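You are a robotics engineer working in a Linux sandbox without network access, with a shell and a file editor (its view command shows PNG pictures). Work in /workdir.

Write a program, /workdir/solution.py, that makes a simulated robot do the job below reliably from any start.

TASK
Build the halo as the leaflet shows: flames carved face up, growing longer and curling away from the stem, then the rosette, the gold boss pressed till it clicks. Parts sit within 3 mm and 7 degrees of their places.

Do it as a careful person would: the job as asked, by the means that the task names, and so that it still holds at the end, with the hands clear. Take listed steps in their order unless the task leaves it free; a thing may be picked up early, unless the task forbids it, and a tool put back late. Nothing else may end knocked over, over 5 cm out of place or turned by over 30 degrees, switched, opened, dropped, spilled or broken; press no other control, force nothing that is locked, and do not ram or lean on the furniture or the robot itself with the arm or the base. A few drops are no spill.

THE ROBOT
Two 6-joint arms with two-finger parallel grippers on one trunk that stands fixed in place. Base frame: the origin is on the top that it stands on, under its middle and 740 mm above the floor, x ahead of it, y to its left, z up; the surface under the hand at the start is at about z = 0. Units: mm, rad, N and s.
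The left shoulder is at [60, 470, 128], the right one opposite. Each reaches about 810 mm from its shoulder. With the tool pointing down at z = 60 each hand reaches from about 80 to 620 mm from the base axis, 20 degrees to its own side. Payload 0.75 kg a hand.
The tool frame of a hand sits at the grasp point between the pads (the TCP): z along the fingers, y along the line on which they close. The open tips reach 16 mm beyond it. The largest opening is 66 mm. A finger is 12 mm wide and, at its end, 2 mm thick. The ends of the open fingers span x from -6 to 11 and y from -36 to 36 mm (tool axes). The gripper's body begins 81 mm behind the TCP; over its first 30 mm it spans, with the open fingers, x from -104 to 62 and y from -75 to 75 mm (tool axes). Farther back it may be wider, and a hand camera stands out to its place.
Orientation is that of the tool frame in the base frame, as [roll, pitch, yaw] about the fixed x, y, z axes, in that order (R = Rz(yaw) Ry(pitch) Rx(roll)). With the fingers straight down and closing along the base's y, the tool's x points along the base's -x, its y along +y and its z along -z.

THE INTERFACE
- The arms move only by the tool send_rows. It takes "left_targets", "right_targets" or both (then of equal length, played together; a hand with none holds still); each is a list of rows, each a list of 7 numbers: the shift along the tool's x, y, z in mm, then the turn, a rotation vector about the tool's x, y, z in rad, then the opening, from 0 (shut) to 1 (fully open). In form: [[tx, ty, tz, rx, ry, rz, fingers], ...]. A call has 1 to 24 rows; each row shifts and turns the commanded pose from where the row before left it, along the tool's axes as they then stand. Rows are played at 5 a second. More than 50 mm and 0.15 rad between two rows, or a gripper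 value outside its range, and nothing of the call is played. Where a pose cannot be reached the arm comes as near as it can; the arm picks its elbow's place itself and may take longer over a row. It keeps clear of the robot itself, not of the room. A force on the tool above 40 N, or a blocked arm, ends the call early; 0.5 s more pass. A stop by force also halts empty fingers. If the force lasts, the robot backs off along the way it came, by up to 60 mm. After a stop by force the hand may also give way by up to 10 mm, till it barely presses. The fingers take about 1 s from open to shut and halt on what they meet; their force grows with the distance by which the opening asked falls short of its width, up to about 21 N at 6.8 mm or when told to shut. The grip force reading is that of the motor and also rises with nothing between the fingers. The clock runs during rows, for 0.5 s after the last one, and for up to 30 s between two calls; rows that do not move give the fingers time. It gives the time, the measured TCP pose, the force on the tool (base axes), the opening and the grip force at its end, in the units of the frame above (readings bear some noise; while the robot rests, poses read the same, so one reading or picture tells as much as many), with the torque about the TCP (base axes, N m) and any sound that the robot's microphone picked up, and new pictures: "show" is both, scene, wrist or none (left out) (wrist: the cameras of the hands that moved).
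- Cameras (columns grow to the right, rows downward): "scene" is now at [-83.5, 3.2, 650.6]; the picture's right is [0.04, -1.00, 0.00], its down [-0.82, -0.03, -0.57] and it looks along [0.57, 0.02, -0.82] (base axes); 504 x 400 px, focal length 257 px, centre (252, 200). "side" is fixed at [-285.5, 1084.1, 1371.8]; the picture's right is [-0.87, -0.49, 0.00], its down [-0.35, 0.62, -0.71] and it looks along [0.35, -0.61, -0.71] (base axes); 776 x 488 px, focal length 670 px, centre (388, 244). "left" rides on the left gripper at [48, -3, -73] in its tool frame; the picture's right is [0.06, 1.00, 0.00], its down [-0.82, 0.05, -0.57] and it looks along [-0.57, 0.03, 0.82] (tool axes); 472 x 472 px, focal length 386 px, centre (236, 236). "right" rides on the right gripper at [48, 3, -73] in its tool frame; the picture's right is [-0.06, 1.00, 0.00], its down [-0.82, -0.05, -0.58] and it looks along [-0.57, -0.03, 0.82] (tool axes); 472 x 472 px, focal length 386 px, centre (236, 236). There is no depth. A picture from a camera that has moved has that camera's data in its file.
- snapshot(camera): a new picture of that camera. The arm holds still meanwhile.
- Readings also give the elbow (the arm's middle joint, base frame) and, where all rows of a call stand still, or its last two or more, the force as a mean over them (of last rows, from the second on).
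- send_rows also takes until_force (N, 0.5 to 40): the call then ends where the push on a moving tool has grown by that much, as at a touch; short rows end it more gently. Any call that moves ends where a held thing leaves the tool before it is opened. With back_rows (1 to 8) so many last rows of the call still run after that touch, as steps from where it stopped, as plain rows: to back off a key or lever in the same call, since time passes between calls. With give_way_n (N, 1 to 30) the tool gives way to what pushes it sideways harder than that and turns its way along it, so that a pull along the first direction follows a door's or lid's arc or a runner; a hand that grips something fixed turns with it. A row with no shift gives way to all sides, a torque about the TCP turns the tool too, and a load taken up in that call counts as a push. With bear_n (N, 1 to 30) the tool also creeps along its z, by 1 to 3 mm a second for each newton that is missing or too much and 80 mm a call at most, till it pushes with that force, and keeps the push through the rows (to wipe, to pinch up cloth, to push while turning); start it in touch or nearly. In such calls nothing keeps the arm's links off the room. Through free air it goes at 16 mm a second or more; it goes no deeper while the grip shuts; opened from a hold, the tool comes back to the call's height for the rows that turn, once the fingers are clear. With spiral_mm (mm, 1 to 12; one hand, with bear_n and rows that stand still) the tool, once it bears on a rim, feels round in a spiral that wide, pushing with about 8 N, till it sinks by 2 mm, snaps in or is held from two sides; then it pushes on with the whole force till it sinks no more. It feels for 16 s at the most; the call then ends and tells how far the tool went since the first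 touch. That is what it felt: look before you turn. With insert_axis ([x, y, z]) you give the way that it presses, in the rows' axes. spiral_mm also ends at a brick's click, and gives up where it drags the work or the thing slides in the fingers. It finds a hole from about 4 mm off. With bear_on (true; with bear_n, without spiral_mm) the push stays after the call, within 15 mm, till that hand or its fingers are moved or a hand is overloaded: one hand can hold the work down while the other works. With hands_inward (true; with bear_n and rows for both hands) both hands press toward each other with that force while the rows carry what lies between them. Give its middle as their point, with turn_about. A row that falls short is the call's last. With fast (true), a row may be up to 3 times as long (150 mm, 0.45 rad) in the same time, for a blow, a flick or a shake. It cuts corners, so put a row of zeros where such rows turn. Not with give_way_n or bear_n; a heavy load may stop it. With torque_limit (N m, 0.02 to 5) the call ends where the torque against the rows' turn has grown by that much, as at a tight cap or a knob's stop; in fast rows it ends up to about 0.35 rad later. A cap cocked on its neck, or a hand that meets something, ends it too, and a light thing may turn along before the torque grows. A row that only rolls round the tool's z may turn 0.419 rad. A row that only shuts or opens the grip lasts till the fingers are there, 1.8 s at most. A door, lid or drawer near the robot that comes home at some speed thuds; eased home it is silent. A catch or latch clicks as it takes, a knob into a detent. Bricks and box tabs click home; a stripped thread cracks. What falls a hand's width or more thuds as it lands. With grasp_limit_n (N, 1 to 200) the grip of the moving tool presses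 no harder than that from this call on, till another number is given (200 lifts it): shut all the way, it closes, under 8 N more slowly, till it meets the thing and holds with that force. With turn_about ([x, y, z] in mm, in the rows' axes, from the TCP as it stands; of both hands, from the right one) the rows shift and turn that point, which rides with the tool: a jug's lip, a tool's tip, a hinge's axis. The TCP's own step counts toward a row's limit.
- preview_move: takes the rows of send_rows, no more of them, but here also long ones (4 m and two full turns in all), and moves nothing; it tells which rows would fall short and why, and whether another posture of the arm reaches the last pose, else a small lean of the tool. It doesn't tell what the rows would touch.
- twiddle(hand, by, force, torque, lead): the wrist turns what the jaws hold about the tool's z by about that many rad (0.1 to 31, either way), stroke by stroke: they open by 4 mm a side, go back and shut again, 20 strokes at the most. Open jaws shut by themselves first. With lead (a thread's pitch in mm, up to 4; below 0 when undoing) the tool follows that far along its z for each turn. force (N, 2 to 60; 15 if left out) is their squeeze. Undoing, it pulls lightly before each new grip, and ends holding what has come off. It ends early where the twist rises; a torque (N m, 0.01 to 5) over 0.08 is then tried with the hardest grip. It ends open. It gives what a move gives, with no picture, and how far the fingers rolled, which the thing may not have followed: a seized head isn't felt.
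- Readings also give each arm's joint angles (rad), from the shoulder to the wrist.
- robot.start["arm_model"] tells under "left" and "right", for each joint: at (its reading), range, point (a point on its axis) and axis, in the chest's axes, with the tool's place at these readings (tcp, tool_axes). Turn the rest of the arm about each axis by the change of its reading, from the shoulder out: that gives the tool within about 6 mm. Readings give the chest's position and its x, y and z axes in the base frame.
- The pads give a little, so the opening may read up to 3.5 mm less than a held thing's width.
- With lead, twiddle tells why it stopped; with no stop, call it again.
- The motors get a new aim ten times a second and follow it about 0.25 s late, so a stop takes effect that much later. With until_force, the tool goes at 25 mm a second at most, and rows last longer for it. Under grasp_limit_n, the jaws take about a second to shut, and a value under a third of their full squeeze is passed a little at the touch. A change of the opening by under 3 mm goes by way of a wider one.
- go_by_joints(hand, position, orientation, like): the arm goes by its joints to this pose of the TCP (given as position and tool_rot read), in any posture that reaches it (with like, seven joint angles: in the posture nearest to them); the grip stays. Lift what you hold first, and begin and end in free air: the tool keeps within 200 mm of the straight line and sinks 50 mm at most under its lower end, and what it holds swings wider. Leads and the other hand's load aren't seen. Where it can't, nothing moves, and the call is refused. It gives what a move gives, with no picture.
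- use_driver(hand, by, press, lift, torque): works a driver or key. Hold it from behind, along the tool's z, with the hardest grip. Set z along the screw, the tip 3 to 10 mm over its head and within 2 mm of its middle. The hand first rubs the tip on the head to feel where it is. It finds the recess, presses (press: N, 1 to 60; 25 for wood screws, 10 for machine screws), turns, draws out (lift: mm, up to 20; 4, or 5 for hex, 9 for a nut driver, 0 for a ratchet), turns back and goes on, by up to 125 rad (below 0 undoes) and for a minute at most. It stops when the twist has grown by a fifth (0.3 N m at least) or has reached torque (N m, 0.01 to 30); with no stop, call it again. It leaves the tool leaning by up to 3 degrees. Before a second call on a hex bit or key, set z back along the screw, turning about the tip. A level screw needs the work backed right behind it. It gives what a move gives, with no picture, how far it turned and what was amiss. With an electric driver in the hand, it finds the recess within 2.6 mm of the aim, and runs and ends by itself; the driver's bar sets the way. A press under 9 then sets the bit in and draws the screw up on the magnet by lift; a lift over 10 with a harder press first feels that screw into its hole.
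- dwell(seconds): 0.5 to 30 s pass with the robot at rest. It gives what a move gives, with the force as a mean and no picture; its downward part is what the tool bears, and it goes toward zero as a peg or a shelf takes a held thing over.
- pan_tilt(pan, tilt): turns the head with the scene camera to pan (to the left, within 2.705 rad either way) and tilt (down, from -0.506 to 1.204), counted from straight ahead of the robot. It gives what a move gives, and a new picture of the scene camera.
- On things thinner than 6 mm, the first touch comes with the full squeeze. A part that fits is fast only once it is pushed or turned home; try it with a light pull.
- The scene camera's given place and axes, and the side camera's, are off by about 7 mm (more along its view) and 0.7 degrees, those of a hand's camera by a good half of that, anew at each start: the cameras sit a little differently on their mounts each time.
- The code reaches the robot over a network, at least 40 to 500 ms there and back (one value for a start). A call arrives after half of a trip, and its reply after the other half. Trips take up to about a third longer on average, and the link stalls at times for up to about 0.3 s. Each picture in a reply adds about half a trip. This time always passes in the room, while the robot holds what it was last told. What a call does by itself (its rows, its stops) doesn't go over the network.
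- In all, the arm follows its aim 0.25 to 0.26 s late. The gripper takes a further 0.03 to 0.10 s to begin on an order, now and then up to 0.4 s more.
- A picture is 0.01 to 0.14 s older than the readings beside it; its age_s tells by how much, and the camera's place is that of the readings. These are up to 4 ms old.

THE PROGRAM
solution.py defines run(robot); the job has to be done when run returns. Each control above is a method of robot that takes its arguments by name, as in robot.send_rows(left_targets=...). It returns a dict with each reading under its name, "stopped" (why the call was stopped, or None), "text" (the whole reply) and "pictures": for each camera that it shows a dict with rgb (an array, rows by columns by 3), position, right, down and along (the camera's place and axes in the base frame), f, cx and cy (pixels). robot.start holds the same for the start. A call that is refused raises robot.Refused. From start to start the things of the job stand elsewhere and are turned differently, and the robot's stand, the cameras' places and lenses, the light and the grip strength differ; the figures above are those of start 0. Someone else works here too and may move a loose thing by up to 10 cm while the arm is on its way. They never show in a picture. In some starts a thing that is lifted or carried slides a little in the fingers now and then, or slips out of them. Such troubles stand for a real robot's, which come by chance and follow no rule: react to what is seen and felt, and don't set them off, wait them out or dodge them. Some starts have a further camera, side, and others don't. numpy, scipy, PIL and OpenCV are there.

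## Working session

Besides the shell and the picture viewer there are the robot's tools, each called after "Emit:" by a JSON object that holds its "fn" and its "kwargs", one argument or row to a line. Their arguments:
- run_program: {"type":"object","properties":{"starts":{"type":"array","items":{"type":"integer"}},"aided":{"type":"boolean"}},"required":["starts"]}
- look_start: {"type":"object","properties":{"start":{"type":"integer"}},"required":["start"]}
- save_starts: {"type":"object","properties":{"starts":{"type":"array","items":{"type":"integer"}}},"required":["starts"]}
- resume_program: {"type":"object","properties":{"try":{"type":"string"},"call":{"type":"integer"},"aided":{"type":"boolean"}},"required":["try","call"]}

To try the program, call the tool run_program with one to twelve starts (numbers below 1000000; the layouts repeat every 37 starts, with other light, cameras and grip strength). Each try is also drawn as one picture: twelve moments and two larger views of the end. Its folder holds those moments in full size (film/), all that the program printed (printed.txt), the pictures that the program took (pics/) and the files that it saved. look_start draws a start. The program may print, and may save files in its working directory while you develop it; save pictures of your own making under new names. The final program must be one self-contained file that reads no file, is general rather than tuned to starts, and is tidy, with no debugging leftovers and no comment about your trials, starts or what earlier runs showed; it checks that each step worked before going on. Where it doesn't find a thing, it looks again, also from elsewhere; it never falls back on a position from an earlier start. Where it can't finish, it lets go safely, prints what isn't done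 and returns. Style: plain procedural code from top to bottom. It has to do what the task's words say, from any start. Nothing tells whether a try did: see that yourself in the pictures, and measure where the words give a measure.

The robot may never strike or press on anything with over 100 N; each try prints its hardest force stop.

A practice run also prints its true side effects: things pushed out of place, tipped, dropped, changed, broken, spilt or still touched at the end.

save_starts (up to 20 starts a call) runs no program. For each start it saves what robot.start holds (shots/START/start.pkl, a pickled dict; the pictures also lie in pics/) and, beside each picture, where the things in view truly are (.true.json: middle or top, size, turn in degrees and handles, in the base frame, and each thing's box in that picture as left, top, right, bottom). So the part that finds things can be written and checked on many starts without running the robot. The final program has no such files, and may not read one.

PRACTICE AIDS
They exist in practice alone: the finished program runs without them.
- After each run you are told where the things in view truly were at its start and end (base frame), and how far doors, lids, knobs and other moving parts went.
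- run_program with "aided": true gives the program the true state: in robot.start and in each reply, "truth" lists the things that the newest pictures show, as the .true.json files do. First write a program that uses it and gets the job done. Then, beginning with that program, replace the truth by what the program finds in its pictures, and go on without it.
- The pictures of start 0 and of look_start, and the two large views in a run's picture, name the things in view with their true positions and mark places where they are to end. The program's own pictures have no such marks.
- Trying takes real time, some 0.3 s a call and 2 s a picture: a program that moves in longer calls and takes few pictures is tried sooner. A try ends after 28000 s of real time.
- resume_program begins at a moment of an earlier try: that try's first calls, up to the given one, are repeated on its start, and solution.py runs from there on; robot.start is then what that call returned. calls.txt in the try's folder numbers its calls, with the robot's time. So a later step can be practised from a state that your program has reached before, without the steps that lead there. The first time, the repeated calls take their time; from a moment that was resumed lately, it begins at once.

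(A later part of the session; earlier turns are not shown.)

```bash
cd /workdir; cat p/f_job.py
```

```text
# ---------------------------------------------------------------- handling

def holds(hand, name):
    return ARM[hand]['hold'] is not None and -6 < opening(hand) - PART[name]['width'] < 7


def pivot(hand):
    """How far the held part has tipped in the fingers."""
    return slant(ARM[hand]['grasp'] @ ARM[hand]['hold'])


def firm(hand, name):
    """Whether the held part sits level in the fingers, with its widest point between the pads."""
    arm = ARM[hand]
    along, _, back = apply(inv(TIP) @ arm['hold'], PART[name]['hinge'])
    return pivot(hand) < 0.18 and back < 2.5 and (along if name in FLAMES else abs(along)) < 4.2


def check_hold(hand, name):
    """Measures how the part sits in the fingers. Tells whether it is there."""
    if not holds(hand, name):
        return False
    (view, hidden), part = background(hand_view(hand), name), PART[name]
    expected = tool(hand) @ ARM[hand]['hold']
    spread = (3, 3, 2, 0.05, 0.07, 0.08) if name in FLAMES else (3, 2, 1, 0.02, 0.02 if name == BOSS else 0.06, 0.06)
    found = fit(view, part, expected, spread, (16, 12, 8, 5, 3, 2, 2), hidden)
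    if not good(found, 0.8):
        rough = slide(view, part, expected, 50, np.arange(-0.2, 0.21, 0.05), hidden=hidden)
        again = fit(view, part, rough, 2 * np.array(spread), (20, 16, 12, 8, 5, 3, 2, 2), hidden)
        found = max(found, again, key=lambda result: result['count'])
    dbg_note('   hold', found['count'], round(found['share'], 2), show6(twist(inv(expected) @ found['pose'])), 'vs grasp', show6(twist(ARM[hand]['grasp'] @ inv(tool(hand)) @ found['pose']))) #dbg
    if good(found, 0.55):
        ARM[hand]['hold'] = inv(tool(hand)) @ found['pose']
    return good(found, 0.55)


def check_tipping(hand, name, before):
    """Measures how the held part has tipped since its hold was this one; it may be half hidden by now."""
    (view, hidden), part = background(hand_view(hand), name), PART[name]
    spread = (0.06, 0.06, 0.06, 0.01, 0.1, 0.02)
    found = fit(view, part, tool(hand) @ before, spread, (16, 12, 8, 5, 3, 2, 2), hidden,
                tool(hand) @ ARM[hand]['hold'], part['hinge'])
    dbg_note('   tipping', found['count'], round(found['share'], 2), 'vs grasp', show6(twist(ARM[hand]['grasp'] @ inv(tool(hand)) @ found['pose']))) #dbg
    if good(found, 0.7):
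        ARM[hand]['hold'] = inv(tool(hand)) @ found['pose']
    return good(found, 0.7)


def let_go(hand, name, room=8, look=False):
    """Opens the fingers by so much more than the part's width and lifts them straight off it."""
    arm = ARM[hand]
    set_grip(hand, min(max(opening(hand) + 2, PART[name]['width']) + room, FULL_OPENING))
    arm['hold'] = None
    above = joints_for(hand, lifted(tool(hand), 18))
    path = line(hand, arm['q'], above, 4) + line(hand, above, joints_for(hand, lifted(tool(hand), 45)), 14)
    drive(hand, path, look=look)


def take(hand, name, grasp):
    """Comes down on a part, looking on the way, and shuts the fingers on it. Tells whether they hold it."""
    arm = ARM[hand]
    say('pick', name, hand, show6(twist(grasp @ DOWN))) #dbg
    arm['grip'] = open_width(name)
    travel(hand, lifted(ROOM['at'][name] @ grasp, 30), look=True, still=3)
    for _ in range(3):
        pose = sight(hand, name)
        if pose is None:
            forget(name)
            return False
        ROOM['at'][name] = resting(pose)
        pose = frame(pose[:3, 3], resting(pose)[:3, :3])
        if not can_take(hand, name, pose, grasp, -1):
            return False
        error = gap(tool(hand), pose @ grasp)
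        if norm(error[:2]) < 6 and norm(error[3:]) < 0.1:
            break
        move(hand, lifted(pose @ grasp, 30), look=True, still=3)
    forget(name)
    if not move(hand, pose @ grasp, 6) or norm(gap(tool(hand) @ TIP, pose @ grasp @ TIP)[:3]) > 6:
        move(hand, lifted(tool(hand), 45))
        return False
    set_grip(hand, 0)
    arm.update(hold=inv(tool(hand)) @ pose, grasp=grasp, part=name)
    if not holds(hand, name):
        let_go(hand, name)
    return holds(hand, name)


def pick(hand, name, grasp):
    """Takes a part and lifts it. Tells whether it is in the fingers and was measured there."""
    if not take(hand, name, grasp):
        return False
    move(hand, lifted(tool(hand), 35), 10, look=True)
    if check_hold(hand, name):
        return True
    put_back(hand)
    ROOM['at'].pop(name, None)
    return False


def put(hand, name, spot):
    """Lays the held part down at a spot; the table levels it. Tells whether it got there."""
    arm = ARM[hand]
    say('put', name, hand, show6(twist(spot))) #dbg
    if holds(hand, name):
        travel(hand, raised(spot @ arm['grasp']), look=True)
        check_hold(hand, name)
    if not holds(hand, name):
        arm['hold'] = None
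        return False
    held = level(spot @ arm['grasp'] @ arm['hold'])
    pose = spot @ inv(held) @ spot @ arm['grasp']
    if not reaches(hand, pose):
        pose, spot = spot @ arm['grasp'], held
    move(hand, pose, 8)
    let_go(hand, name)
    ROOM['at'][name] = spot
    return True


def put_back(hand):
    """Lays what the hand holds down where it was taken from, or on a free spot if it leant on something there."""
    name = ARM[hand]['part']
    spots = [ROOM['last'][PART[name]['real']]]
    if spots[0][2, 3] != 0:
        spots = free_spots(name, spots[0], hand, ARM[hand]['grasp']) + spots
    put(hand, name, spots[0])


def fingertip_poses(point):
    """The hands and tool poses that put the shut fingertips on a point, the easiest first."""
    for lean in [(0, 0, 0)] + [way for size in (0.2, 0.4, 0.6) for way in circle(size, 0, 8)]:
        for hand in nearest_hands(point):
            for yaw in (0, 0.8, -0.8, 1.6, -1.6):
                pose = frame(point, turn(lean)) @ rz(azimuth(hand, point) + yaw) @ DOWN @ inv(TIP)
                if reaches(hand, pose, 2):
                    yield hand, pose


def nudge(name):
    """Drags a part that the fingers cannot get round into the open, with the fingertips on its top."""
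    top = apply(ROOM['at'][name], PART[name]['centre'] * [1, 1, 2])
    outline = apply(level(ROOM['at'][name]), PART[name]['footprint'])
    steps = [step for step in circle(40, 0, 16) if clearance(outline + step) > -8]
    steps.sort(key=lambda step: -min(room_at((top + step)[:2], name), 60)
               + 0.3 * abs(off_shoulders(top + step) - 360))
    poses = list(fingertip_poses(top))
    for step in steps:
        for hand, pose in poses:
            if reaches(hand, frame(step) @ pose):
                say('nudge', name, hand, step) #dbg
                ARM[hand]['grip'] = 0
                travel(hand, lifted(pose, 15), still=4)
                move(hand, lifted(pose, -8), 4)
                move(hand, lifted(frame(step) @ pose, -8), 4)
                move(hand, lifted(frame(step) @ pose, 35), 6, still=0)
                return forget(name)
    return None


def set_aside(name):
    """Moves a part to a free spot from which it can be fitted later, or be turned over."""
    grasp, pose = working_grasps(name)[0], ROOM['at'][name]
    hands = [hand for hand in nearest_hands(middle(name))
             if name not in FLAMES or reaches(hand, place_of(name, ROOM['site']) @ grasp)]
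    plan = plan_move(name, [spot for hand in hands for spot in free_spots(name, pose, hand, grasp)])
    if plan is None:
        nudge(name)
    elif pick(plan[0], name, plan[1]):
        put(plan[0], name, plan[2])


def turn_up(name):
    """Takes a part that lies wrongly to a free spot, tips it past its balance there and lets it fall face up."""
    plan = plan_tipping(name) if ROOM['at'][name][2, 3] == 0 else None
    if plan is None:
        return set_aside(name)
    hand, grasp, spot = plan
    release, fall = tipped(name, grasp)
    if take(hand, name, grasp):
        say('turn up', name, hand, show6(twist(spot)), joints_for(hand, spot @ release)) #dbg
        travel(hand, lifted(spot @ release, 70), still=0)
        if holds(hand, name):
            move(hand, spot @ release, 10)
            ROOM['last'][PART[name]['real']] = spot
        ARM[hand]['hold'] = None
        set_grip(hand, FULL_OPENING if PART[name]['real'] != BOSS else open_width(name))
        away = frame(25 * spot[:3, :3] @ fall) @ tool(hand)
        move(hand, away, 8, still=0)
        move(hand, lifted(away, 60), still=0)
    return None


def take_stock(wanted):
    """Surveys the table and turns face up what lies otherwise. Tells whether the wanted parts lie ready."""
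    for _ in range(8):
        if not survey(wanted):
            return False
        wrong = [name for name in loose() if name not in KIT]
        if not wrong:
            return True
        turn_up(wrong[0])
    return False


# ---------------------------------------------------------------- fitting

MOST_BIAS = np.array([4, 4, 5, 0.02, 0.02, 0.02])


def see_halo(hand, name, wide=False):
    """Measures the disc past the part that is being fitted, and updates the places of all that is on it."""
    view, disc, hold = hand_view(hand), ROOM['at'][DISC], ARM[hand]['hold']
    hidden = cover(view, PART[name], place_of(name, disc) if hold is None else tool(hand) @ hold, 13)
    for other in loose():
        hidden |= cover(view, PART[other], ROOM['at'][other], 13)
    model = halo_model([other for other in ROOM['fitted'] if other in FLAMES and other != name])
    starts = [None, slide(view, model, disc, 30, (-0.06, -0.03, 0, 0.03, 0.06), hidden=hidden)] if wide else [None]
    found = max((fit(view, model, disc, (4, 4, 0.4, 0.003, 0.003, 0.05), (12, 8, 6, 4, 3, 2, 2), hidden, start)
                 for start in starts), key=lambda result: result['count'])
    dbg_note('   halo', found['count'], round(found['share'], 2), show6(twist(inv(disc) @ found['pose'])), show6(twist(found['pose']))) #dbg
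    lying = good(found, 0.55) and abs(found['pose'][2, 3]) < 4 and slant(found['pose']) < 0.03
    if lying:
        move_halo(lifted(level(found['pose']), found['pose'][2, 3]))
    return lying


def astray(hand, name, turns):
    """How far the nose of the held part is from where it belongs, in base axes."""
    nose = frame(PART[name]['nose'])
    return gap(tool(hand) @ ARM[hand]['hold'] @ nose, place_of(name, ROOM['at'][DISC], turns) @ nose)


def feel_home(hand, name, turns):
    """Lines the held part up and lets it down under a light load, stirring, for as long as it sinks.

    A push makes the soft arm slide outward, so the aim goes inward with it. Gives how high the part still stands.
    """
    arm, entry, nose = ARM[hand], PART[name]['entry'], frame(PART[name]['nose'])
    inward = rz(azimuth(hand, ROOM['at'][DISC][:3, 3]))[:3, 0] * -0.45
    hold, off, bias, stalls, corrections = arm['hold'], astray(hand, name, turns), np.zeros(6), 0, 0
    hinge = apply(hold, PART[name]['hinge'])
    for step in range(28):
        height = off[2]
        aloft, inside = height > entry + 1, height < entry - 2.5
        lining_up = step == 0 or (not inside and norm(off[:2]) > (1.1 + 0.1 * corrections if aloft else 2.2))
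        push = 0 if lining_up else 2 if aloft else 4.5 if inside else 2.7
        wanted = (entry + 3 if aloft else height + 1) if lining_up else min(height, entry) - push
        goal = lifted(place_of(name, ROOM['at'][DISC], turns), wanted) @ nose
        aim = frame(goal[:3, 3] + bias[:3] + inward * min(push, 2.7), turn(bias[3:]) @ goal[:3, :3])
        aim = aim @ inv(arm['hold'] @ nose)
        if leeway(hand, joints_for(hand, aim)) < -4:
            break
        touching = not (lining_up and aloft)
        complete = stir(hand, aim, 1.6, calm=8 * (aloft and touching), look=touching)
        if touching and holds(hand, name):
            if (name == BOSS or not check_tipping(hand, name, hold)) and check_hold(hand, name):
                hold = arm['hold']
            see_halo(hand, name)
        if not holds(hand, name):
            break
        off = astray(hand, name, turns)
        if off[2] > entry + 1:
            gains = [0.5, 0.5, 0.5, 0.3, 0.3, 0.3]
        else:
            gains = [0.35 * (off[2] > entry - 2.5 and not aloft)] * 2 + [0] * 4
        bias = (bias - (off - [0, 0, wanted, 0, 0, 0]) * gains).clip(-MOST_BIAS, MOST_BIAS)
        dbg_note('   off', step, 'L' if lining_up else 'P', show6(twist(inv(place_of(name, ROOM['at'][DISC], turns) @ nose) @ tool(hand) @ arm['hold'] @ nose)), 'out %.1f' % (off[:3] @ inward / -0.45), 'bias', bias[:3], 'grasp', show6(twist(arm['grasp'] @ arm['hold']))) #dbg
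        corrections += lining_up
        stalls = 0 if height - off[2] > 0.7 else stalls + (not lining_up)
        slipping = (pivot(hand) > (0.35 if off[2] < entry - 5 else 0.24)
                    or norm(apply(arm['hold'], PART[name]['hinge']) - hinge) > 5)
        home = off[2] < 1.5 or (name == BOSS and ROOM['clicked'])
        if home or stalls > (1 if off[2] < entry - 8 else 3) or corrections > 12 or slipping or not complete:
            break
    return off[2]


def insert(hand, name, turns):
    """Brings the held part into its slot, or over the peg. Tells whether it is in far enough to be let go."""
    arm, entry = ARM[hand], PART[name]['entry']
    for _ in range(3):
        say('insert', name, hand) #dbg
        above = lifted(place_of(name, ROOM['at'][DISC], turns), entry + 35)
        travel(hand, raised(above @ arm['grasp']), look=True, still=3)
        if not (check_hold(hand, name) and firm(hand, name) and see_halo(hand, name, wide=True)):
            return False
        pose = place_of(name, ROOM['at'][DISC], turns) @ inv(arm['hold'])
        if not reaches(hand, pose, -3):
            return False
        move(hand, lifted(pose, entry + 8), 8, still=0)
        deep = feel_home(hand, name, turns) < 0.55 * entry
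        if deep or (name == BOSS and ROOM['clicked']) or not holds(hand, name):
            return holds(hand, name)
        stalled = tool(hand)
        move(hand, lifted(stalled, 16), 3, look=True)
        if holds(hand, name) and not see_halo(hand, name):
            # The halo has come up with the part, so the part is in.
            say('hooked') #dbg
            move(hand, stalled, 3)
            return True
    return False


def straighten(hand):
    """Uses the flame just fitted as a handle to slide the halo back onto its site."""
    error = gap(ROOM['site'], ROOM['at'][DISC])
    if 4 < norm(error[:2]) + 150 * abs(error[5]) < 40:
        change = level(ROOM['site']) @ inv(level(ROOM['at'][DISC]))
        if leeway(hand, joints_for(hand, change @ tool(hand))) > -2:
            say('straighten', show6(error)) #dbg
            stir(hand, change @ tool(hand), 0.5)
            move_halo(change @ ROOM['at'][DISC])


def press_to_click(hand):
    """Bears down little by little until the boss clicks, then eases off. Much more force would spring it again."""
    arm = ARM[hand]
    start = arm['aim']
    for depth in range(3, 25, 3):
        aim = inverse(hand, lifted(forward(hand, start), -depth))
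        complete = send(hand, line(hand, arm['aim'], aim, 1.5), still=3)
        say('bear', depth, ROOM['clicked'], (tool(hand) @ TIP)[:3, 3], ROOM['reply'][hand + '_wrist_force']) #dbg
        if ROOM['clicked'] or not complete or ROOM['reply'][hand + '_wrist_force'][2] > 18:
            break
    send(hand, line(hand, arm['aim'], start, 3))


def press(hand, name, pose, depth):
    """Presses with shut fingers from a pose of the tool, aiming this much lower, and comes up again."""
    ARM[hand]['grip'] = 0
    travel(hand, lifted(pose, 30), look=True, still=5)
    before = ROOM['at'][DISC]
    see_halo(hand, name)
    pose = ROOM['at'][DISC] @ inv(before) @ pose
    move(hand, lifted(pose, 8), 8, still=0)
    if name == BOSS:
        stir(hand, lifted(pose, -2), 1.2, calm=4)
        if not ROOM['clicked']:
            press_to_click(hand)
    else:
        move(hand, lifted(pose, -depth), 2, still=4)
    say('pressed', name, show6(gap(tool(hand), pose))) #dbg
    move(hand, lifted(pose, 25), 4, still=0)


def seat(hand, name):
    """Presses a part that stands proud, or the boss till it clicks, with the hand above it. Tells if it is home."""
    for depth in (8, 14, 20, None):
        see_halo(hand, name, wide=True)
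        height = seating(hand_view(hand), name)
        done = ROOM['clicked'] if name == BOSS else height is not None and height < (1.3 if depth else 2.5)
        if done or height is None or depth is None:
            return done
        above, place = tool(hand), place_of(name, ROOM['at'][DISC])
        if name in FLAMES:
            pose = place @ shift(-7, 0, 16) @ DOWN
        else:
            top = (0, 0, 17) if name == BOSS else (0, 11, 12)
            pose = frame(place[:3, 3]) @ rz(heading(above @ DOWN)) @ frame(top) @ DOWN
        press(hand, name, pose @ inv(TIP), depth)
        ARM[hand]['grip'] = open_width(name)
        move(hand, above, look=True, still=5)


def fit_part(hand, name):
    """Fits the held part, lets go of it and checks it. Tells whether it is home."""
    ROOM['clicked'] = False
    turns = easiest_turns(hand, name, ARM[hand]['grasp'], ROOM['at'][DISC])
    if not insert(hand, name, turns):
        put_back(hand)
        ROOM['at'].pop(name, None)      # so that it is looked at anew
        return False
    if name in FLAMES and astray(hand, name, turns)[2] < 6:
        straighten(hand)
    if name == BOSS and not ROOM['clicked']:
        press_to_click(hand)
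    ROOM['last'][name] = tool(hand) @ ARM[hand]['hold']
    let_go(hand, name, 3.5 if name in FLAMES else 5, look=True)
    return seat(hand, name)


def reseat(name):
    """Goes back to a part that is in its place, or nearly, and seats it. Tells whether it is home."""
    poses = [lifted(place_of(name, ROOM['at'][DISC]) @ grasp, 45) for grasp in working_grasps(name)]
    hand, pose = min(((hand, pose) for hand in SIDE for pose in poses),
                     key=lambda plan: strain(*plan) + 10 * (not reaches(*plan)))
    ARM[hand]['grip'] = open_width(name)
    travel(hand, pose, look=True, still=3)
    return seat(hand, name)


# ---------------------------------------------------------------- the job

def set_out_disc():
    """Brings the disc to where both hands reach all its slots, moving aside what lies there."""
    site = ROOM['site'] = choose_site()
    if site is None:
        return False
    say('site', show6(twist(ROOM['site']))) #dbg
    for _ in range(20):
        if not take_stock(KIT):
            continue
        disc, blockers = ROOM['at'][DISC], in_the_way(DISC, site)
        if norm(gap(disc, site)[:3]) < 15 and workable(disc, 1):
            if study_disc(DISC_VIEWS[1:]):
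                ROOM['site'] = level(ROOM['at'][DISC])
                return True
            continue
        if blockers:
            set_aside(blockers[0])
            continue
        turned = [site @ rz(side * k * np.pi / 6) for k in range(1, 7) for side in (1, -1)]
        plan = plan_move(DISC, [site]) or plan_move(DISC, [spot for spot in turned if not in_the_way(DISC, spot)])
        if plan is None:
            return False
        hand, grasp, spot = plan
        if pick(hand, DISC, grasp) and put(hand, DISC, spot):
            pinpoint_halo()
    return False


def slide_halo_back():
    """Slides the halo back to its site by the peg, after clearing the way."""
    disc, site = ROOM['at'][DISC], ROOM['site']
    blockers = [other for pose in (site, frame(gap(disc, site)[:3] / 2) @ site)
                for name in [DISC] + ROOM['fitted'] for other in in_the_way(name, pose)]
    plan = plan_move(DISC, [site])
    if blockers:
        set_aside(blockers[0])
    elif plan is not None:
        hand, grasp, _ = plan
        say('slide halo', hand) #dbg
        if take(hand, DISC, grasp):
            move(hand, site @ inv(level(tool(hand) @ ARM[hand]['hold'])) @ tool(hand), 5)
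            let_go(hand, DISC)
            disc = site
        move_halo(disc)
        pinpoint_halo()


def add(name):
    """Fits one part to the halo, clearing its way and trying again where a step fails."""
    misses = 0
    for attempt in range(14):
        if not take_stock([name]):
            misses += 1
            if misses == 2:
                return False
            continue
        disc, done = ROOM['at'][DISC], False
        if name in FLAMES and not workable(disc, 0, hands=1):
            slide_halo_back()
            continue
        if norm(gap(disc, ROOM['site'])[:3]) > 25:
            ROOM['site'] = level(disc)
        perched = [other for other in loose() if ROOM['at'][other][2, 3] != 0]
        blockers, plan = perched + in_the_way(name, disc), plan_fitting(name, ROOM['at'][name], disc)
        if norm(gap(ROOM['at'][name], place_of(name, disc))[:2]) < 4 and attempt % 3:
            forget(name)
            done = reseat(name)
        elif perched and attempt % 2 == 0:
            nudge(perched[0])
        elif blockers or plan is None:
            set_aside((blockers + [name])[0])
        else:
            done = pick(plan[0], name, plan[1]) and fit_part(plan[0], name)
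        if done:
            ROOM['fitted'].append(name)
            move_halo(ROOM['at'][DISC])
            return True
    return False


def review():
    """Looks the halo over with both hands, presses down what has risen, and gives the parts that are not home."""
    doubtful = list(ROOM['fitted'])
    for hand in SIDE:
        if doubtful and look_at(hand, ROOM['at'][DISC][:3, 3], 230) is not None and see_halo(hand, BOSS, wide=True):
            heights = {name: seating(hand_view(hand), name) for name in doubtful}
            doubtful = [name for name, height in heights.items() if height is None or height > 2]
    return [name for name in doubtful if not reseat(name)]


def begin(robot):
    ROOM.update(robot=robot, reply=robot.start, at={}, last={}, fitted=[], strays=[], sightings=[], spots=[],
                clicked=False)
    ROOM['head error'] = np.eye(4)
    for hand in SIDE:
        pose = read_pose(robot.start, hand)
        q = inverse(hand, pose)
        ARM[hand] = dict(aim=q, q=q, grip=FULL_OPENING, hold=None, parked=False, barred=[],
                         calibration=np.zeros(12), mount=inv(pose) @ camera_pose(robot.start['pictures'][hand]))
    picture = robot.start['pictures']['scene']
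    map_table(view_of(picture, camera_pose(picture)))


def build():
    """Builds the halo in the leaflet's order. Gives the parts that are not home."""
    if not (find_disc() and survey(KIT) and set_out_disc()):
        return ORDER
    dbg_save('disc set') #dbg
    for name in ORDER:
        if not add(name):
            return ORDER[ORDER.index(name):]
        dbg_save(name + ' done') #dbg
    return review()


def run(robot):
    begin(robot)
    try:
        amiss = build()
    except robot.Refused as refusal:
        print('A move was refused:', refusal)
        amiss = [name for name in ORDER if name not in ROOM['fitted']]
    for hand in SIDE:
        if ARM[hand]['hold'] is not None:
            put_back(hand)
    for hand in SIDE:
        if not ARM[hand]['parked']:
            park(hand)
    print('Not done: ' + ', '.join(amiss) if amiss else 'The halo is built and the boss has clicked.')
    dbg_end() #dbg
```

```bash
cd /workdir; cat p/a_base.py p/b_arm.py
```

```text
"""Builds the flame halo: disc, nine flames, rosette and boss.

Poses are 4x4 matrices in the base frame; lengths are in mm and angles in rad. A part's own frame lies on its
underside: under the middle of a round part, and at a flame's root with x towards its tip.
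"""
import cv2
import numpy as np
from numpy.linalg import inv, norm
from scipy.optimize import least_squares
from scipy.spatial.distance import cdist
from scipy.spatial.transform import Rotation

ARM = {}    # for each hand: joint aim and reading, grip, calibration, and what it holds
ROOM = {}   # the robot, its last reply, the edges of the table and the places of the parts


# ---------------------------------------------------------------- rigid motions

def turn(vector):
    angle = np.sqrt(vector[0] ** 2 + vector[1] ** 2 + vector[2] ** 2)
    if angle < 1e-12:
        return np.eye(3)
    x, y, z = np.asarray(vector) / angle
    cross = np.array([[0, -z, y], [z, 0, -x], [-y, x, 0]])
    return np.eye(3) + np.sin(angle) * cross + (1 - np.cos(angle)) * cross @ cross


def frame(position=(0, 0, 0), axes=np.eye(3)):
    pose = np.eye(4)
    pose[:3, :3], pose[:3, 3] = axes, position
    return pose


def shift(x, y, z):
    return frame((x, y, z))


def rx(angle):
    c, s = np.cos(angle), np.sin(angle)
    return np.array([[1, 0, 0, 0], [0, c, -s, 0], [0, s, c, 0], [0, 0, 0, 1]])


def ry(angle):
    c, s = np.cos(angle), np.sin(angle)
    return np.array([[c, 0, s, 0], [0, 1, 0, 0], [-s, 0, c, 0], [0, 0, 0, 1]])


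def rz(angle):
    c, s = np.cos(angle), np.sin(angle)
    return np.array([[c, -s, 0, 0], [s, c, 0, 0], [0, 0, 1, 0], [0, 0, 0, 1]])


def flat(x, y, angle):
    return shift(x, y, 0) @ rz(angle)


def lifted(pose, height):
    return shift(0, 0, height) @ pose


def apply(pose, points):
    return np.asarray(points, float) @ pose[:3, :3].T + pose[:3, 3]


def heading(pose):
    return np.arctan2(pose[1, 0], pose[0, 0])


def level(pose):
    return flat(pose[0, 3], pose[1, 3], heading(pose))


def slant(pose):
    return np.arccos(min(pose[2, 2], 1))


def twist(pose):
    """A pose as six numbers: its shift and its rotation vector."""
    return np.r_[pose[:3, 3], Rotation.from_matrix(pose[:3, :3]).as_rotvec()]


def gap(a, b):
    """Shift and rotation vector from pose b to pose a, in base axes."""
    return twist(frame(a[:3, 3] - b[:3, 3], a[:3, :3] @ b[:3, :3].T))


# ---------------------------------------------------------------- the parts

DISC, ROSETTE, BOSS = 'disc', 'rosette', 'boss'

# Flame bodies seen from above, carved face up, as they sit left of the crown.
FLAME_BODY = {
    'crown': [(0, -17.9), (16.3, -20.2), (20.5, -20.4), (24.8, -19.8), (27, -16.6), (32.9, -16.1), (40.1, -14.2),
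              (51.7, -9.5), (53.7, -7.4), (77.5, -1.7), (80.2, -0.6), (80.2, 0.6), (77.5, 1.7), (53.7, 7.4),
              (51.7, 9.5), (40.1, 14.2), (32.9, 16.1), (27, 16.6), (24.8, 19.8), (20.5, 20.4), (16.3, 20.2),
              (0, 17.9)],
    'long': [(0, -17.5), (7.1, -19.6), (13.6, -21.1), (15.4, -21.2), (16.9, -18.4), (23.7, -20.1), (29, -20.6),
             (39.2, -20.6), (40.7, -19.4), (48.7, -21), (58.9, -24.2), (61.4, -24.1), (67.3, -26), (67, -24.4),
             (50.4, -10.5), (47.6, -7), (35.8, 5.1), (32.1, 8.2), (27.7, 11.1), (26.3, 14.3), (25, 15.4),
             (20.9, 17.4), (16.3, 18.4), (6.1, 17.8), (3.8, 18.7), (0, 17.7)],
    'medium': [(0, -17.5), (5.8, -19.6), (11.3, -21.1), (12.5, -21.1), (13.7, -18.3), (18.2, -19.6), (22.1, -20.1),
               (31.8, -19.8), (33.3, -18.5), (39.2, -19.3), (45.6, -21.2), (54.6, -22.4), (54.9, -21.9), (54.8, -21),
               (48.2, -15.4), (41.1, -8.7), (29.6, 5.5), (26.5, 8.6), (22.9, 11.1), (21.7, 14.5), (20.4, 15.5),
               (17.7, 17.2), (13.7, 18.4), (7.1, 17.7), (1.7, 18.4), (0, 17.2)],
    'short': [(0, -18.2), (5.2, -20.1), (9, -21.3), (10.1, -21.3), (11, -18.5), (16, -19.9), (20.6, -19.8),
              (25.8, -18.9), (26.9, -17.4), (32, -17.7), (37.1, -18.8), (40.9, -18.2), (44.3, -19.1), (44.2, -17.2),
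              (33.6, -7.1), (31.1, -3.1), (22.3, 8.7), (18.5, 11.9), (17.2, 15.8), (13.4, 18.2), (10.7, 18.7),
              (7.1, 18.2), (1.7, 18.7), (0, 17.8)],
    'tiny': [(0, -18.1), (5.5, -20.6), (7.5, -21), (8, -18.7), (14.3, -19.2), (19.1, -17.4), (20.1, -15.9),
             (24.4, -15.7), (28.7, -16), (30.2, -15), (32.9, -15), (33.1, -13.5), (25, -5), (16.5, 9.6),
             (13.8, 12.3), (13, 15.9), (10.6, 18.1), (8.2, 18.9), (2.9, 17.9), (1.9, 18.8), (0, 17.7)]}


def edge_samples(low, top, step):
    """Points, with their directions, along the lower, upper and jutting upright edges of a solid."""
    sense = np.sign(cv2.contourArea(low[:, :2].astype(np.float32), True))
    points, ways = [], []
    for i in range(len(low)):
        edges = [(ring[i - 1], ring[i]) for ring in (low, top)]
        before, after = low[i - 1] - low[i - 2], low[i] - low[i - 1]
        if sense * np.cross(before, after)[2] > 0.3 * norm(before) * norm(after):
            edges.append((low[i - 1], top[i - 1]))
        for a, b in edges:
            count = max(1, round(norm(b - a) / step))
            points += [a + (b - a) * (k + 0.5) / count for k in range(count)]
            ways += [(b - a) / norm(b - a)] * count
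    return np.c_[points, ways]


def model_of(solids, step=1.0):
    """A model made of solids, each given by its lower and its upper ring of corners."""
    samples = np.concatenate([edge_samples(low, top, step) for low, top in solids])
    moments = cv2.moments(solids[0][0][:, :2].astype(np.float32))
    centre = np.array([moments['m10'] / moments['m00'], moments['m01'] / moments['m00'], 7])
    rim = samples[samples[:, 2] == 0, :3]
    footprint = np.concatenate([rim[::4]] + [rim[::12] * k + centre * [1, 1, 0] * (1 - k) for k in (0.3, 0.65)])
    return dict(solids=solids, points=samples[:, :3], ways=samples[:, 3:], centre=centre, area=moments['m00'],
                footprint=footprint)


def prism(outline, height):
    outline = np.array(outline, float)[:, :2]
    return np.c_[outline, np.zeros(len(outline))], np.c_[outline, np.broadcast_to(height, len(outline))]


def circle(radius, z, count=24):
    angles = np.arange(count) * 2 * np.pi / count
    return np.c_[radius * np.cos(angles), radius * np.sin(angles), np.full(count, z)]


def flame_model(size, side):
    tenon = [(0, 16), (0, 5.68), (-14.15, 9.2), (-14.15, -9.2), (0, -5.68), (0, -16)]
    heights = [14.8, 16, 16, 16, 16, 14.8] + [13.6] * len(FLAME_BODY[size])
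    return model_of([prism(np.array(tenon + FLAME_BODY[size]) * [1, side], heights)])


def disc_model():
    side = [(65, -21.12, 0), (65, -6.02, 0), (50.98, -9.55, 0), (50.98, 9.55, 0), (65, 6.02, 0)]
    rim = [corner[:2] for k in range(-4, 5) for corner in apply(rz(k * np.pi / 5), side)]
    stem = [(-65, 21.12), (-65.1, 16.83), (-71.33, 15.54), (-95.06, 10.97), (-117, 11)]
    return model_of([prism(rim + stem + [(x, -y) for x, y in stem[:0:-1]], 15.2)], 1.5)


def rosette_model():
    angles = np.linspace(-1.24, 1.24, 9)[:-1]
    petal = np.c_[18 + 9.2 * np.cos(angles), 9.2 * np.sin(angles), 0 * angles]
    return model_of([prism(np.concatenate([apply(rz(k * np.pi / 4), petal) for k in range(8)]), 10.6)], 1.2)


def boss_model():
    rings = [circle(*ring) for ring in ((11.05, 0), (11.05, 8.5), (10.2, 11.7), (7.8, 14.5), (4.2, 16.4))]
    return model_of(list(zip(rings, rings[1:])))


def list_parts():
    """All parts in the leaflet's order: model, place on the disc, and how each is gripped and fitted.

    grip is where the fingertips go, width what they hold there, sides from how many ways they may come, and hinge
    the point about which the part may tip between them. nose is the point that enters, entry how far above its
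    place it meets the slot or the peg, and turns the number of ways in which the part fits.
    """
    parts = {DISC: dict(disc_model(), place=np.eye(4), grip=(0, 0, 20), width=8, sides=12, turns=1)}
    for k, size in enumerate(FLAME_BODY):
        widest = 0.245 * max(FLAME_BODY[size])[0]
        for side, word in ((1, 'left '), (-1, 'right ')) if k else ((0, ''),):
            parts[f'{word}{size} flame'] = dict(
                flame_model(size, side or 1), place=rz(side * k * np.pi / 5) @ shift(65.4, 0, 0),
                grip=(min(widest + 2.2, 12.5), -1.2 * side, 2.5), width=40, sides=2, hinge=(widest, 0, 4.5),
                nose=(-5, 0, 0), entry=16, turns=1)
    parts[ROSETTE] = dict(rosette_model(), place=shift(0, 0, 16), grip=(0, 0, 2.5), width=52, sides=8,
                          hinge=(0, 0, 4.5), nose=(0, 0, 0), entry=22, turns=8)
    parts[BOSS] = dict(boss_model(), place=shift(0, 0, 29), grip=(0, 0, 3.5), width=22, sides=12, hinge=(0, 0, 5.5),
                       nose=(0, 0, 0), entry=9, turns=12)
    return {name: dict(part, real=name, lies='face up', pitch=0) for name, part in parts.items()}


def tumbled(part, rotation, **traits):
    """A part as it lies on the table after a fall that has turned it so."""
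    pose = lifted(rotation, -apply(rotation, part['points'])[:, 2].min())
    points = apply(pose, part['points'])
    return dict(part, solids=[tuple(apply(pose, ring) for ring in solid) for solid in part['solids']], points=points,
                ways=apply(rotation, part['ways']), centre=apply(pose, part['centre']), footprint=points[::7], **traits)


def list_tumbles(parts):
    """The other ways in which the parts may lie after a fall.

    pitch is how the hand leans to take such a part, and tipping how far it turns the part before it lets go.
    """
    boss, chamfered = dict(parts[BOSS], pitch=0.75, tipping=np.pi / 2), np.diag([0.965, 0.965, 1, 1])
    forms = {BOSS + ' on side': tumbled(boss, ry(np.pi / 2), lies='on side', grip=(2, 0, 4), sides=2, turns=1, area=320),
             BOSS + ' face down': tumbled(boss, rx(np.pi) @ chamfered, lies='face down', grip=(0, 0, 5))}
    for name in FLAMES + [ROSETTE]:
        part = parts[name]
        forms[name + ' face down'] = tumbled(part, rx(np.pi), lies='face down', pitch=0.75, tipping=2,
                                             grip=(max(part['hinge'][0] - 3, 0), -part['grip'][1], 2.5))
    for name in FLAMES:
        part = parts[name]
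        hull = cv2.convexHull(part['solids'][0][0][:, :2].astype(np.float32))[:, 0] @ [1, 1j]
        for k, (a, b) in enumerate(zip(hull, np.roll(hull, 1))):
            if 0 < ((part['centre'] @ [1, 1j, 0] - a) / (b - a)).real < 1 and abs(b - a) > 10:
                form = tumbled(part, rx(-np.pi / 2) @ rz(-np.angle(b - a)), lies='on edge', area=0.55 * part['area'],
                               width=14.5, tipping=0.6)
                forms[f'{name} on edge {k}'] = dict(form, grip=(*form['centre'][:2], max(form['centre'][2], 20)))
    return forms


PART = list_parts()
KIT, ORDER, FLAMES = list(PART), list(PART)[1:], list(PART)[1:-2]
PART.update(list_tumbles(PART))


def halo_model(names):
    """The disc with these parts in their places."""
    return model_of([tuple(apply(PART[name]['place'], ring) for ring in solid)
                     for name in [DISC, *names] for solid in PART[name]['solids']], 1.5)


# ---------------------------------------------------------------- the arms

SIDE = {'left': 1, 'right': -1}
SHOULDER = {hand: np.array([60., 470 * side, 128]) for hand, side in SIDE.items()}
UPPER_ARM, FOREARM, WRIST, CRANK = 305.9, 300.0, 199.7, 0.1974
JOINT_LOW = np.array([-3.0, -1.8, 0.5, -1.5, 0.2, -2.94])
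JOINT_HIGH = np.array([3.0, 1.2, 3.05, 1.5, 2.18, 2.94])
DOWN = np.diag([-1., 1, -1, 1])     # tool pointing down
TIP = shift(3.5, 0, 16)             # between the fingertips, in the tool frame
FULL_OPENING = 66
TRAVEL_HEIGHT = 62                  # of the fingertips
HAND_SHAPE = np.array([(x, side * y, z) for x, y, z in (
    (-2, 30, 16), (9, 30, 16), (3, 10, 16), (-15, 48, -20), (15, 48, -20), (-22, 70, -60), (0, 72, -60), (22, 70, -60),
    (62, 12, -75), (40, 30, -80), (62, 12, -111), (-60, 25, -100), (-104, 12, -111), (-104, 12, -150),
    (50, 50, -200), (-50, 50, -200)) for side in (1, -1)])
BODY_SHAPE = HAND_SHAPE[HAND_SHAPE[:, 2] < -50]
ELBOW_SHAPE = [(-18, -42, 315), (-18, 42, 315)]     # the back corners of the upper arm


def forward(hand, q):
    return (frame(SHOULDER[hand]) @ rz(q[0]) @ ry(q[1] + CRANK) @ shift(0, 0, UPPER_ARM) @ ry(q[2] - CRANK)
            @ shift(0, 0, FOREARM) @ rz(q[3]) @ ry(q[4]) @ rz(q[5]) @ shift(0, 0, WRIST))


def inverse(hand, pose):
    w = pose[:3, 3] - WRIST * pose[:3, 2] - SHOULDER[hand]
    waist = np.arctan2(w[1], w[0])
    elbow = np.arccos(np.clip((w @ w - UPPER_ARM ** 2 - FOREARM ** 2) / (2 * UPPER_ARM * FOREARM), -1, 1))
    up = (np.arctan2(np.hypot(w[0], w[1]), w[2])
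          - np.arctan2(FOREARM * np.sin(elbow), UPPER_ARM + FOREARM * np.cos(elbow)))
    m = (rz(waist) @ ry(up + elbow)).T @ pose
    return np.array([waist, up - CRANK, elbow + CRANK, np.arctan2(m[1, 2], m[0, 2]),
                     np.arccos(np.clip(m[2, 2], -1, 1)), np.arctan2(m[2, 1], -m[2, 0])])


def tool_at(hand, q):
    """Where the tool truly is when the joints read q."""
    return forward(hand, q + ARM[hand]['calibration'][:6])


def tool(hand):
    return tool_at(hand, ARM[hand]['q'])


def joints_for(hand, pose):
    return inverse(hand, pose) - ARM[hand]['calibration'][:6]


def mount(hand, calibration=None):
    """The hand camera's pose in the tool frame."""
    c = ARM[hand]['calibration'] if calibration is None else calibration
    return ARM[hand]['mount'] @ frame(c[6:9], turn(c[9:]))


def azimuth(hand, point):
    return np.arctan2(point[1] - SHOULDER[hand][1], point[0] - SHOULDER[hand][0])


def read_pose(reply, hand):
    return frame(reply[hand + '_position'], Rotation.from_euler('xyz', reply[hand + '_tool_rot']).as_matrix())


def camera_pose(picture):
    return frame(picture['position'], np.array([picture['right'], picture['down'], picture['along']]).T)


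def opening(hand):
    return ROOM['reply'][hand + '_opening']


def off_shoulders(points):
    return np.hypot(points[..., 0] - SHOULDER['left'][0], abs(points[..., 1]) - SHOULDER['left'][1])


def clearance(points):
    """How far points keep off the mast, the shoulders, the walls and the leaning leaflets; all must be above ground."""
    x, y, z = points.T
    mast = np.hypot(x + 0.3 * np.maximum(z - 95, 0), y) - np.interp(z, (20, 40), (54, 32))
    shoulder = off_shoulders(points) - np.interp(z, (100, 135), (101, 62))
    behind = np.minimum(np.interp(y, *ROOM['foot']) + 0.5 * z, ROOM['back wall']) - x - 8
    return min(mast.min(), shoulder.min(), behind.min(), y.min() - ROOM['right wall'] - 8, 10 * (z.min() + 9))


def leeway(hand, q):
    """How many mm the arm has to spare at these joint angles; below zero where it may not take them."""
    elbow = apply(frame(SHOULDER[hand]) @ rz(q[0]) @ ry(q[1]), ELBOW_SHAPE)
    joints = min((q - JOINT_LOW).min(), (JOINT_HIGH - q).min(), SIDE[hand] * q[0] + 2, 1 - SIDE[hand] * q[0])
    body = apply(forward(hand, q), BODY_SHAPE)      # where the robot itself believes the gripper's body to be
    return min(joints / 0.015, elbow[:, 1].min() - ROOM['right wall'], clearance(apply(tool_at(hand, q), HAND_SHAPE)),
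               clearance(body + [0, 0, 4]) + 2, body[:, 2].min())


def raised(pose):
    return lifted(pose, max(0, TRAVEL_HEIGHT - (pose @ TIP)[2, 3]))


def reaches(hand, pose, spare=0):
    """Whether the tool can come down to a pose from the travel height."""
    q = joints_for(hand, pose)
    return (leeway(hand, q) > spare and leeway(hand, joints_for(hand, raised(pose))) > spare
            and all(abs(q - barred).max() > 0.07 for barred in ARM[hand]['barred']))


def note(hand, reply):
    """Takes in a reply: where the arm is, and whether the boss was last heard to snap home or to pop loose."""
    ROOM['reply'], ARM[hand]['q'] = reply, inverse(hand, read_pose(reply, hand))
    heard = str(reply.get('heard'))
    home, loosened = max(heard.rfind('snap'), heard.rfind('click')), heard.rfind('pop')
    if home != loosened:
        ROOM['clicked'] = home > loosened


def send(hand, aims, still=2, look=False, **options):
    """Plays joint aims as rows of tool steps. Tells whether all of them were played."""
    arm = ARM[hand]
    poses = [forward(hand, q) for q in [arm['aim'], *aims]]
    steps = [twist(inv(a) @ b).tolist() for a, b in zip(poses, poses[1:])] + [[0.] * 6] * still
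    rows = [step + [min(arm['grip'] / FULL_OPENING, 1.)] for step in steps]
    arm['aim'], complete = ([arm['aim'], *aims])[-1], True
    while rows and complete:
        show = 'wrist' if look and len(rows) <= 24 else 'none'
        reply = ROOM['robot'].send_rows(**{hand + '_targets': rows[:24]}, show=show, **options)
        rows, complete = rows[24:], not reply['stopped'] and 'out of reach' not in reply['text']
        note(hand, reply)
        dbg_call(hand, reply, complete) #dbg
    if hand in reply.get('pictures', {}):
        arm['q'] = inverse(hand, camera_pose(reply['pictures'][hand]) @ inv(arm['mount']))
    if 'out of reach' in reply['text']:
        arm['barred'].append(arm['aim'])
    if not complete:
        arm['aim'] = arm['q']
    return complete


def set_grip(hand, width, look=False):
    ARM[hand]['grip'] = float(width)
    return send(hand, [], still=5, look=look)


def line(hand, start, end, step):
    """Joint angles for a sweep of the tool about the shoulder; the wrist rolls evenly, never through its end stop."""
    ends = []
    for q in (start, end):
        pose = forward(hand, q)
        bearing, radius = azimuth(hand, pose[:3, 3]), norm((pose[:3, 3] - SHOULDER[hand])[:2])
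        lean = twist(pose @ rz(q[0] - q[5]) @ DOWN)[3:]
        ends.append(np.r_[bearing, radius, pose[2, 3], lean, q[5] - q[0]])
    change, apart = ends[1] - ends[0], gap(forward(hand, start), forward(hand, end))
    count = int(max(norm(apart[:3]) / step, norm(apart[3:]) / 0.12, abs(change[6]) / 0.12)) + 1
    between = [ends[0] + change * k / count for k in range(1, count)]
    return [inverse(hand, frame(apply(flat(*SHOULDER[hand][:2], v[0]), (v[1], 0, v[2])), turn(v[3:6]))
                    @ DOWN @ rz(v[6])) for v in between] + [end]


def slack(q, sense):
    """How far the aim of each joint has to lead it, for friction and weight, when it moves in this sense."""
    load = 6.29 * np.sin(q[1] + CRANK) + 3.81 * np.sin(q[1] + q[2])
    return np.where(sense > 0, [2.5, 5 - 1.6 * load, 3.5, 1.5, 3, 4], [-2, -3 - 4 * load, -11, -1.5, -8, -4]) / 1000


def drive(hand, path, **options):
    """Takes the joints along a path, each aim leading by its joint's slack, and eases into the end."""
    arm = ARM[hand]
    before, end = [arm['q'], *path][-2:]
    length = norm(gap(forward(hand, before), forward(hand, end)) * [1, 1, 1, 200, 200, 200])
    path = path[:-1] + [end + (before - end) * left / length for left in (12, 5, 1.5) if left < 0.7 * length] + [end]
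    aim, reached, aims = arm['aim'], arm['q'], []
    run = np.zeros(6) #dbg
    for q in path:
        change = q - reached
        moving = abs(change) > 0.0015
        new = np.where(moving, q + slack(q, change), aim)
        reached = np.where(moving, q, reached)
        run = np.where(moving, np.where(run * change > 0, run + change, change), run) #dbg
        step = gap(forward(hand, new), forward(hand, aim))
        count = int(max(norm(step[:3]) / 47, norm(step[3:]) / 0.14)) + 1
        aims += [aim + (new - aim) * (k + 1) / count for k in range(count)]
        aim = new
    complete = send(hand, aims, **options)
    dbg_miss(hand, end, run) #dbg
    return complete


def move(hand, pose, step=15, **options):
    return drive(hand, line(hand, ARM[hand]['q'], joints_for(hand, pose), step), **options)


def drawn_in(hand, q):
    """The joint angles with the tool drawn towards the shoulder, if it is far out."""
    pose = forward(hand, q)
    outward = (pose[:3, 3] - SHOULDER[hand]) * [1, 1, 0]
    return inverse(hand, frame(outward * (min(340 / norm(outward), 1) - 1)) @ pose)


def route(hand, start, end, step):
    """The way between two raised poses: straight if that is clear, else the best one over the open table."""
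    near, far = drawn_in(hand, start), drawn_in(hand, end)
    routes, costs = [[start, end], [start, near, end], [start, far, end], [start, near, far, end]], []
    for x, y in ((280, 120), (330, 270)):
        hub = joints_for(hand, shift(x, SIDE[hand] * y, TRAVEL_HEIGHT + 20) @ DOWN)
        turning = [np.r_[hub[:5], start[5]], np.r_[hub[:5], end[5]]]
        routes += [[start, *turning, end], [start, near, *turning, far, end]]
    enough = min(leeway(hand, start), leeway(hand, end), 8) - 1
    for stops in routes:
        path = [q for a, b in zip(stops, stops[1:]) for q in line(hand, a, b, 12)]
        costs.append(sum(max(0, enough - leeway(hand, q)) for q in path) + len(path) / 20)
        if costs[0] < len(path) / 20 + 1 and len(costs) == 1:
            break
    stops = routes[np.argmin(costs)]
    if len(costs) > 1: dbg_note('   route', np.argmin(costs), np.array(costs), round(enough), min(leeway(hand, q) for a, b in zip(stops, stops[1:]) for q in line(hand, a, b, 12)).round(1)) #dbg
    return [q for a, b in zip(stops, stops[1:]) for q in line(hand, a, b, step)]


def travel(hand, pose, **options):
    """Goes up, across and down to a pose, after parking the other hand."""
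    arm, other = ARM[hand], 'left' if hand == 'right' else 'right'
    if not ARM[other]['parked']:
        park(other)
    if arm['parked']:
        renew_aim(hand)
    arm['parked'] = False
    up, over = joints_for(hand, raised(tool(hand))), joints_for(hand, raised(pose))
    path = line(hand, arm['q'], up, 15) + route(hand, up, over, 42 if arm['hold'] is None else 30)
    if raised(pose)[2, 3] > pose[2, 3] + 1:
        path += [over] + line(hand, over, joints_for(hand, pose), 15)
    return drive(hand, path, **options)


def park(hand):
    """Takes a hand up and aside, clear of the work and of the head camera's view."""
    other = 'left' if hand == 'right' else 'right'
    was_parked, ARM[other]['parked'] = ARM[other]['parked'], True
    travel(hand, shift(320, 450 * SIDE[hand], 230) @ DOWN, still=0)
    ARM[hand]['parked'], ARM[other]['parked'] = True, was_parked


def renew_aim(hand):
    """Tells the arm its aim outright: stops reset it, and steps that are added up let it drift."""
    arm = ARM[hand]
    pose = forward(hand, arm['aim'])
    reply = ROOM['robot'].go_by_joints(hand=hand, position=pose[:3, 3].tolist(),
                                       orientation=Rotation.from_matrix(pose[:3, :3]).as_euler('xyz').tolist(),
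                                       like=list(ROOM['reply'][hand + '_joint angles']))
    note(hand, reply)
    dbg_call(hand, reply, True) #dbg


def stir(hand, pose, width, calm=0, **options):
    """Eases the tool to a pose while the wrist stirs by so many mm, after some calm rows, to work past friction."""
    q = joints_for(hand, pose)
    start = ARM[hand]['aim']
    end = q + 0.6 * slack(q, np.ones(6)) + 0.4 * slack(q, -np.ones(6)) - [0, 0, 0.004, 0, 0, 0]
    aims, rows = [], 15 + calm
    for row in range(1, rows + 1):
        size = width / WRIST * np.interp(row, (calm, calm + 3, rows - 4, rows), (0, 1, 1, 0))
        circling = np.array([0, 0, 0, np.sin(1.2 * row), np.sin(0.85 * row), np.sin(row + 1)])
        aims.append(start + (end - start) * min(1, row / 8) + size * circling)
    return send(hand, aims, still=0, **options)
```

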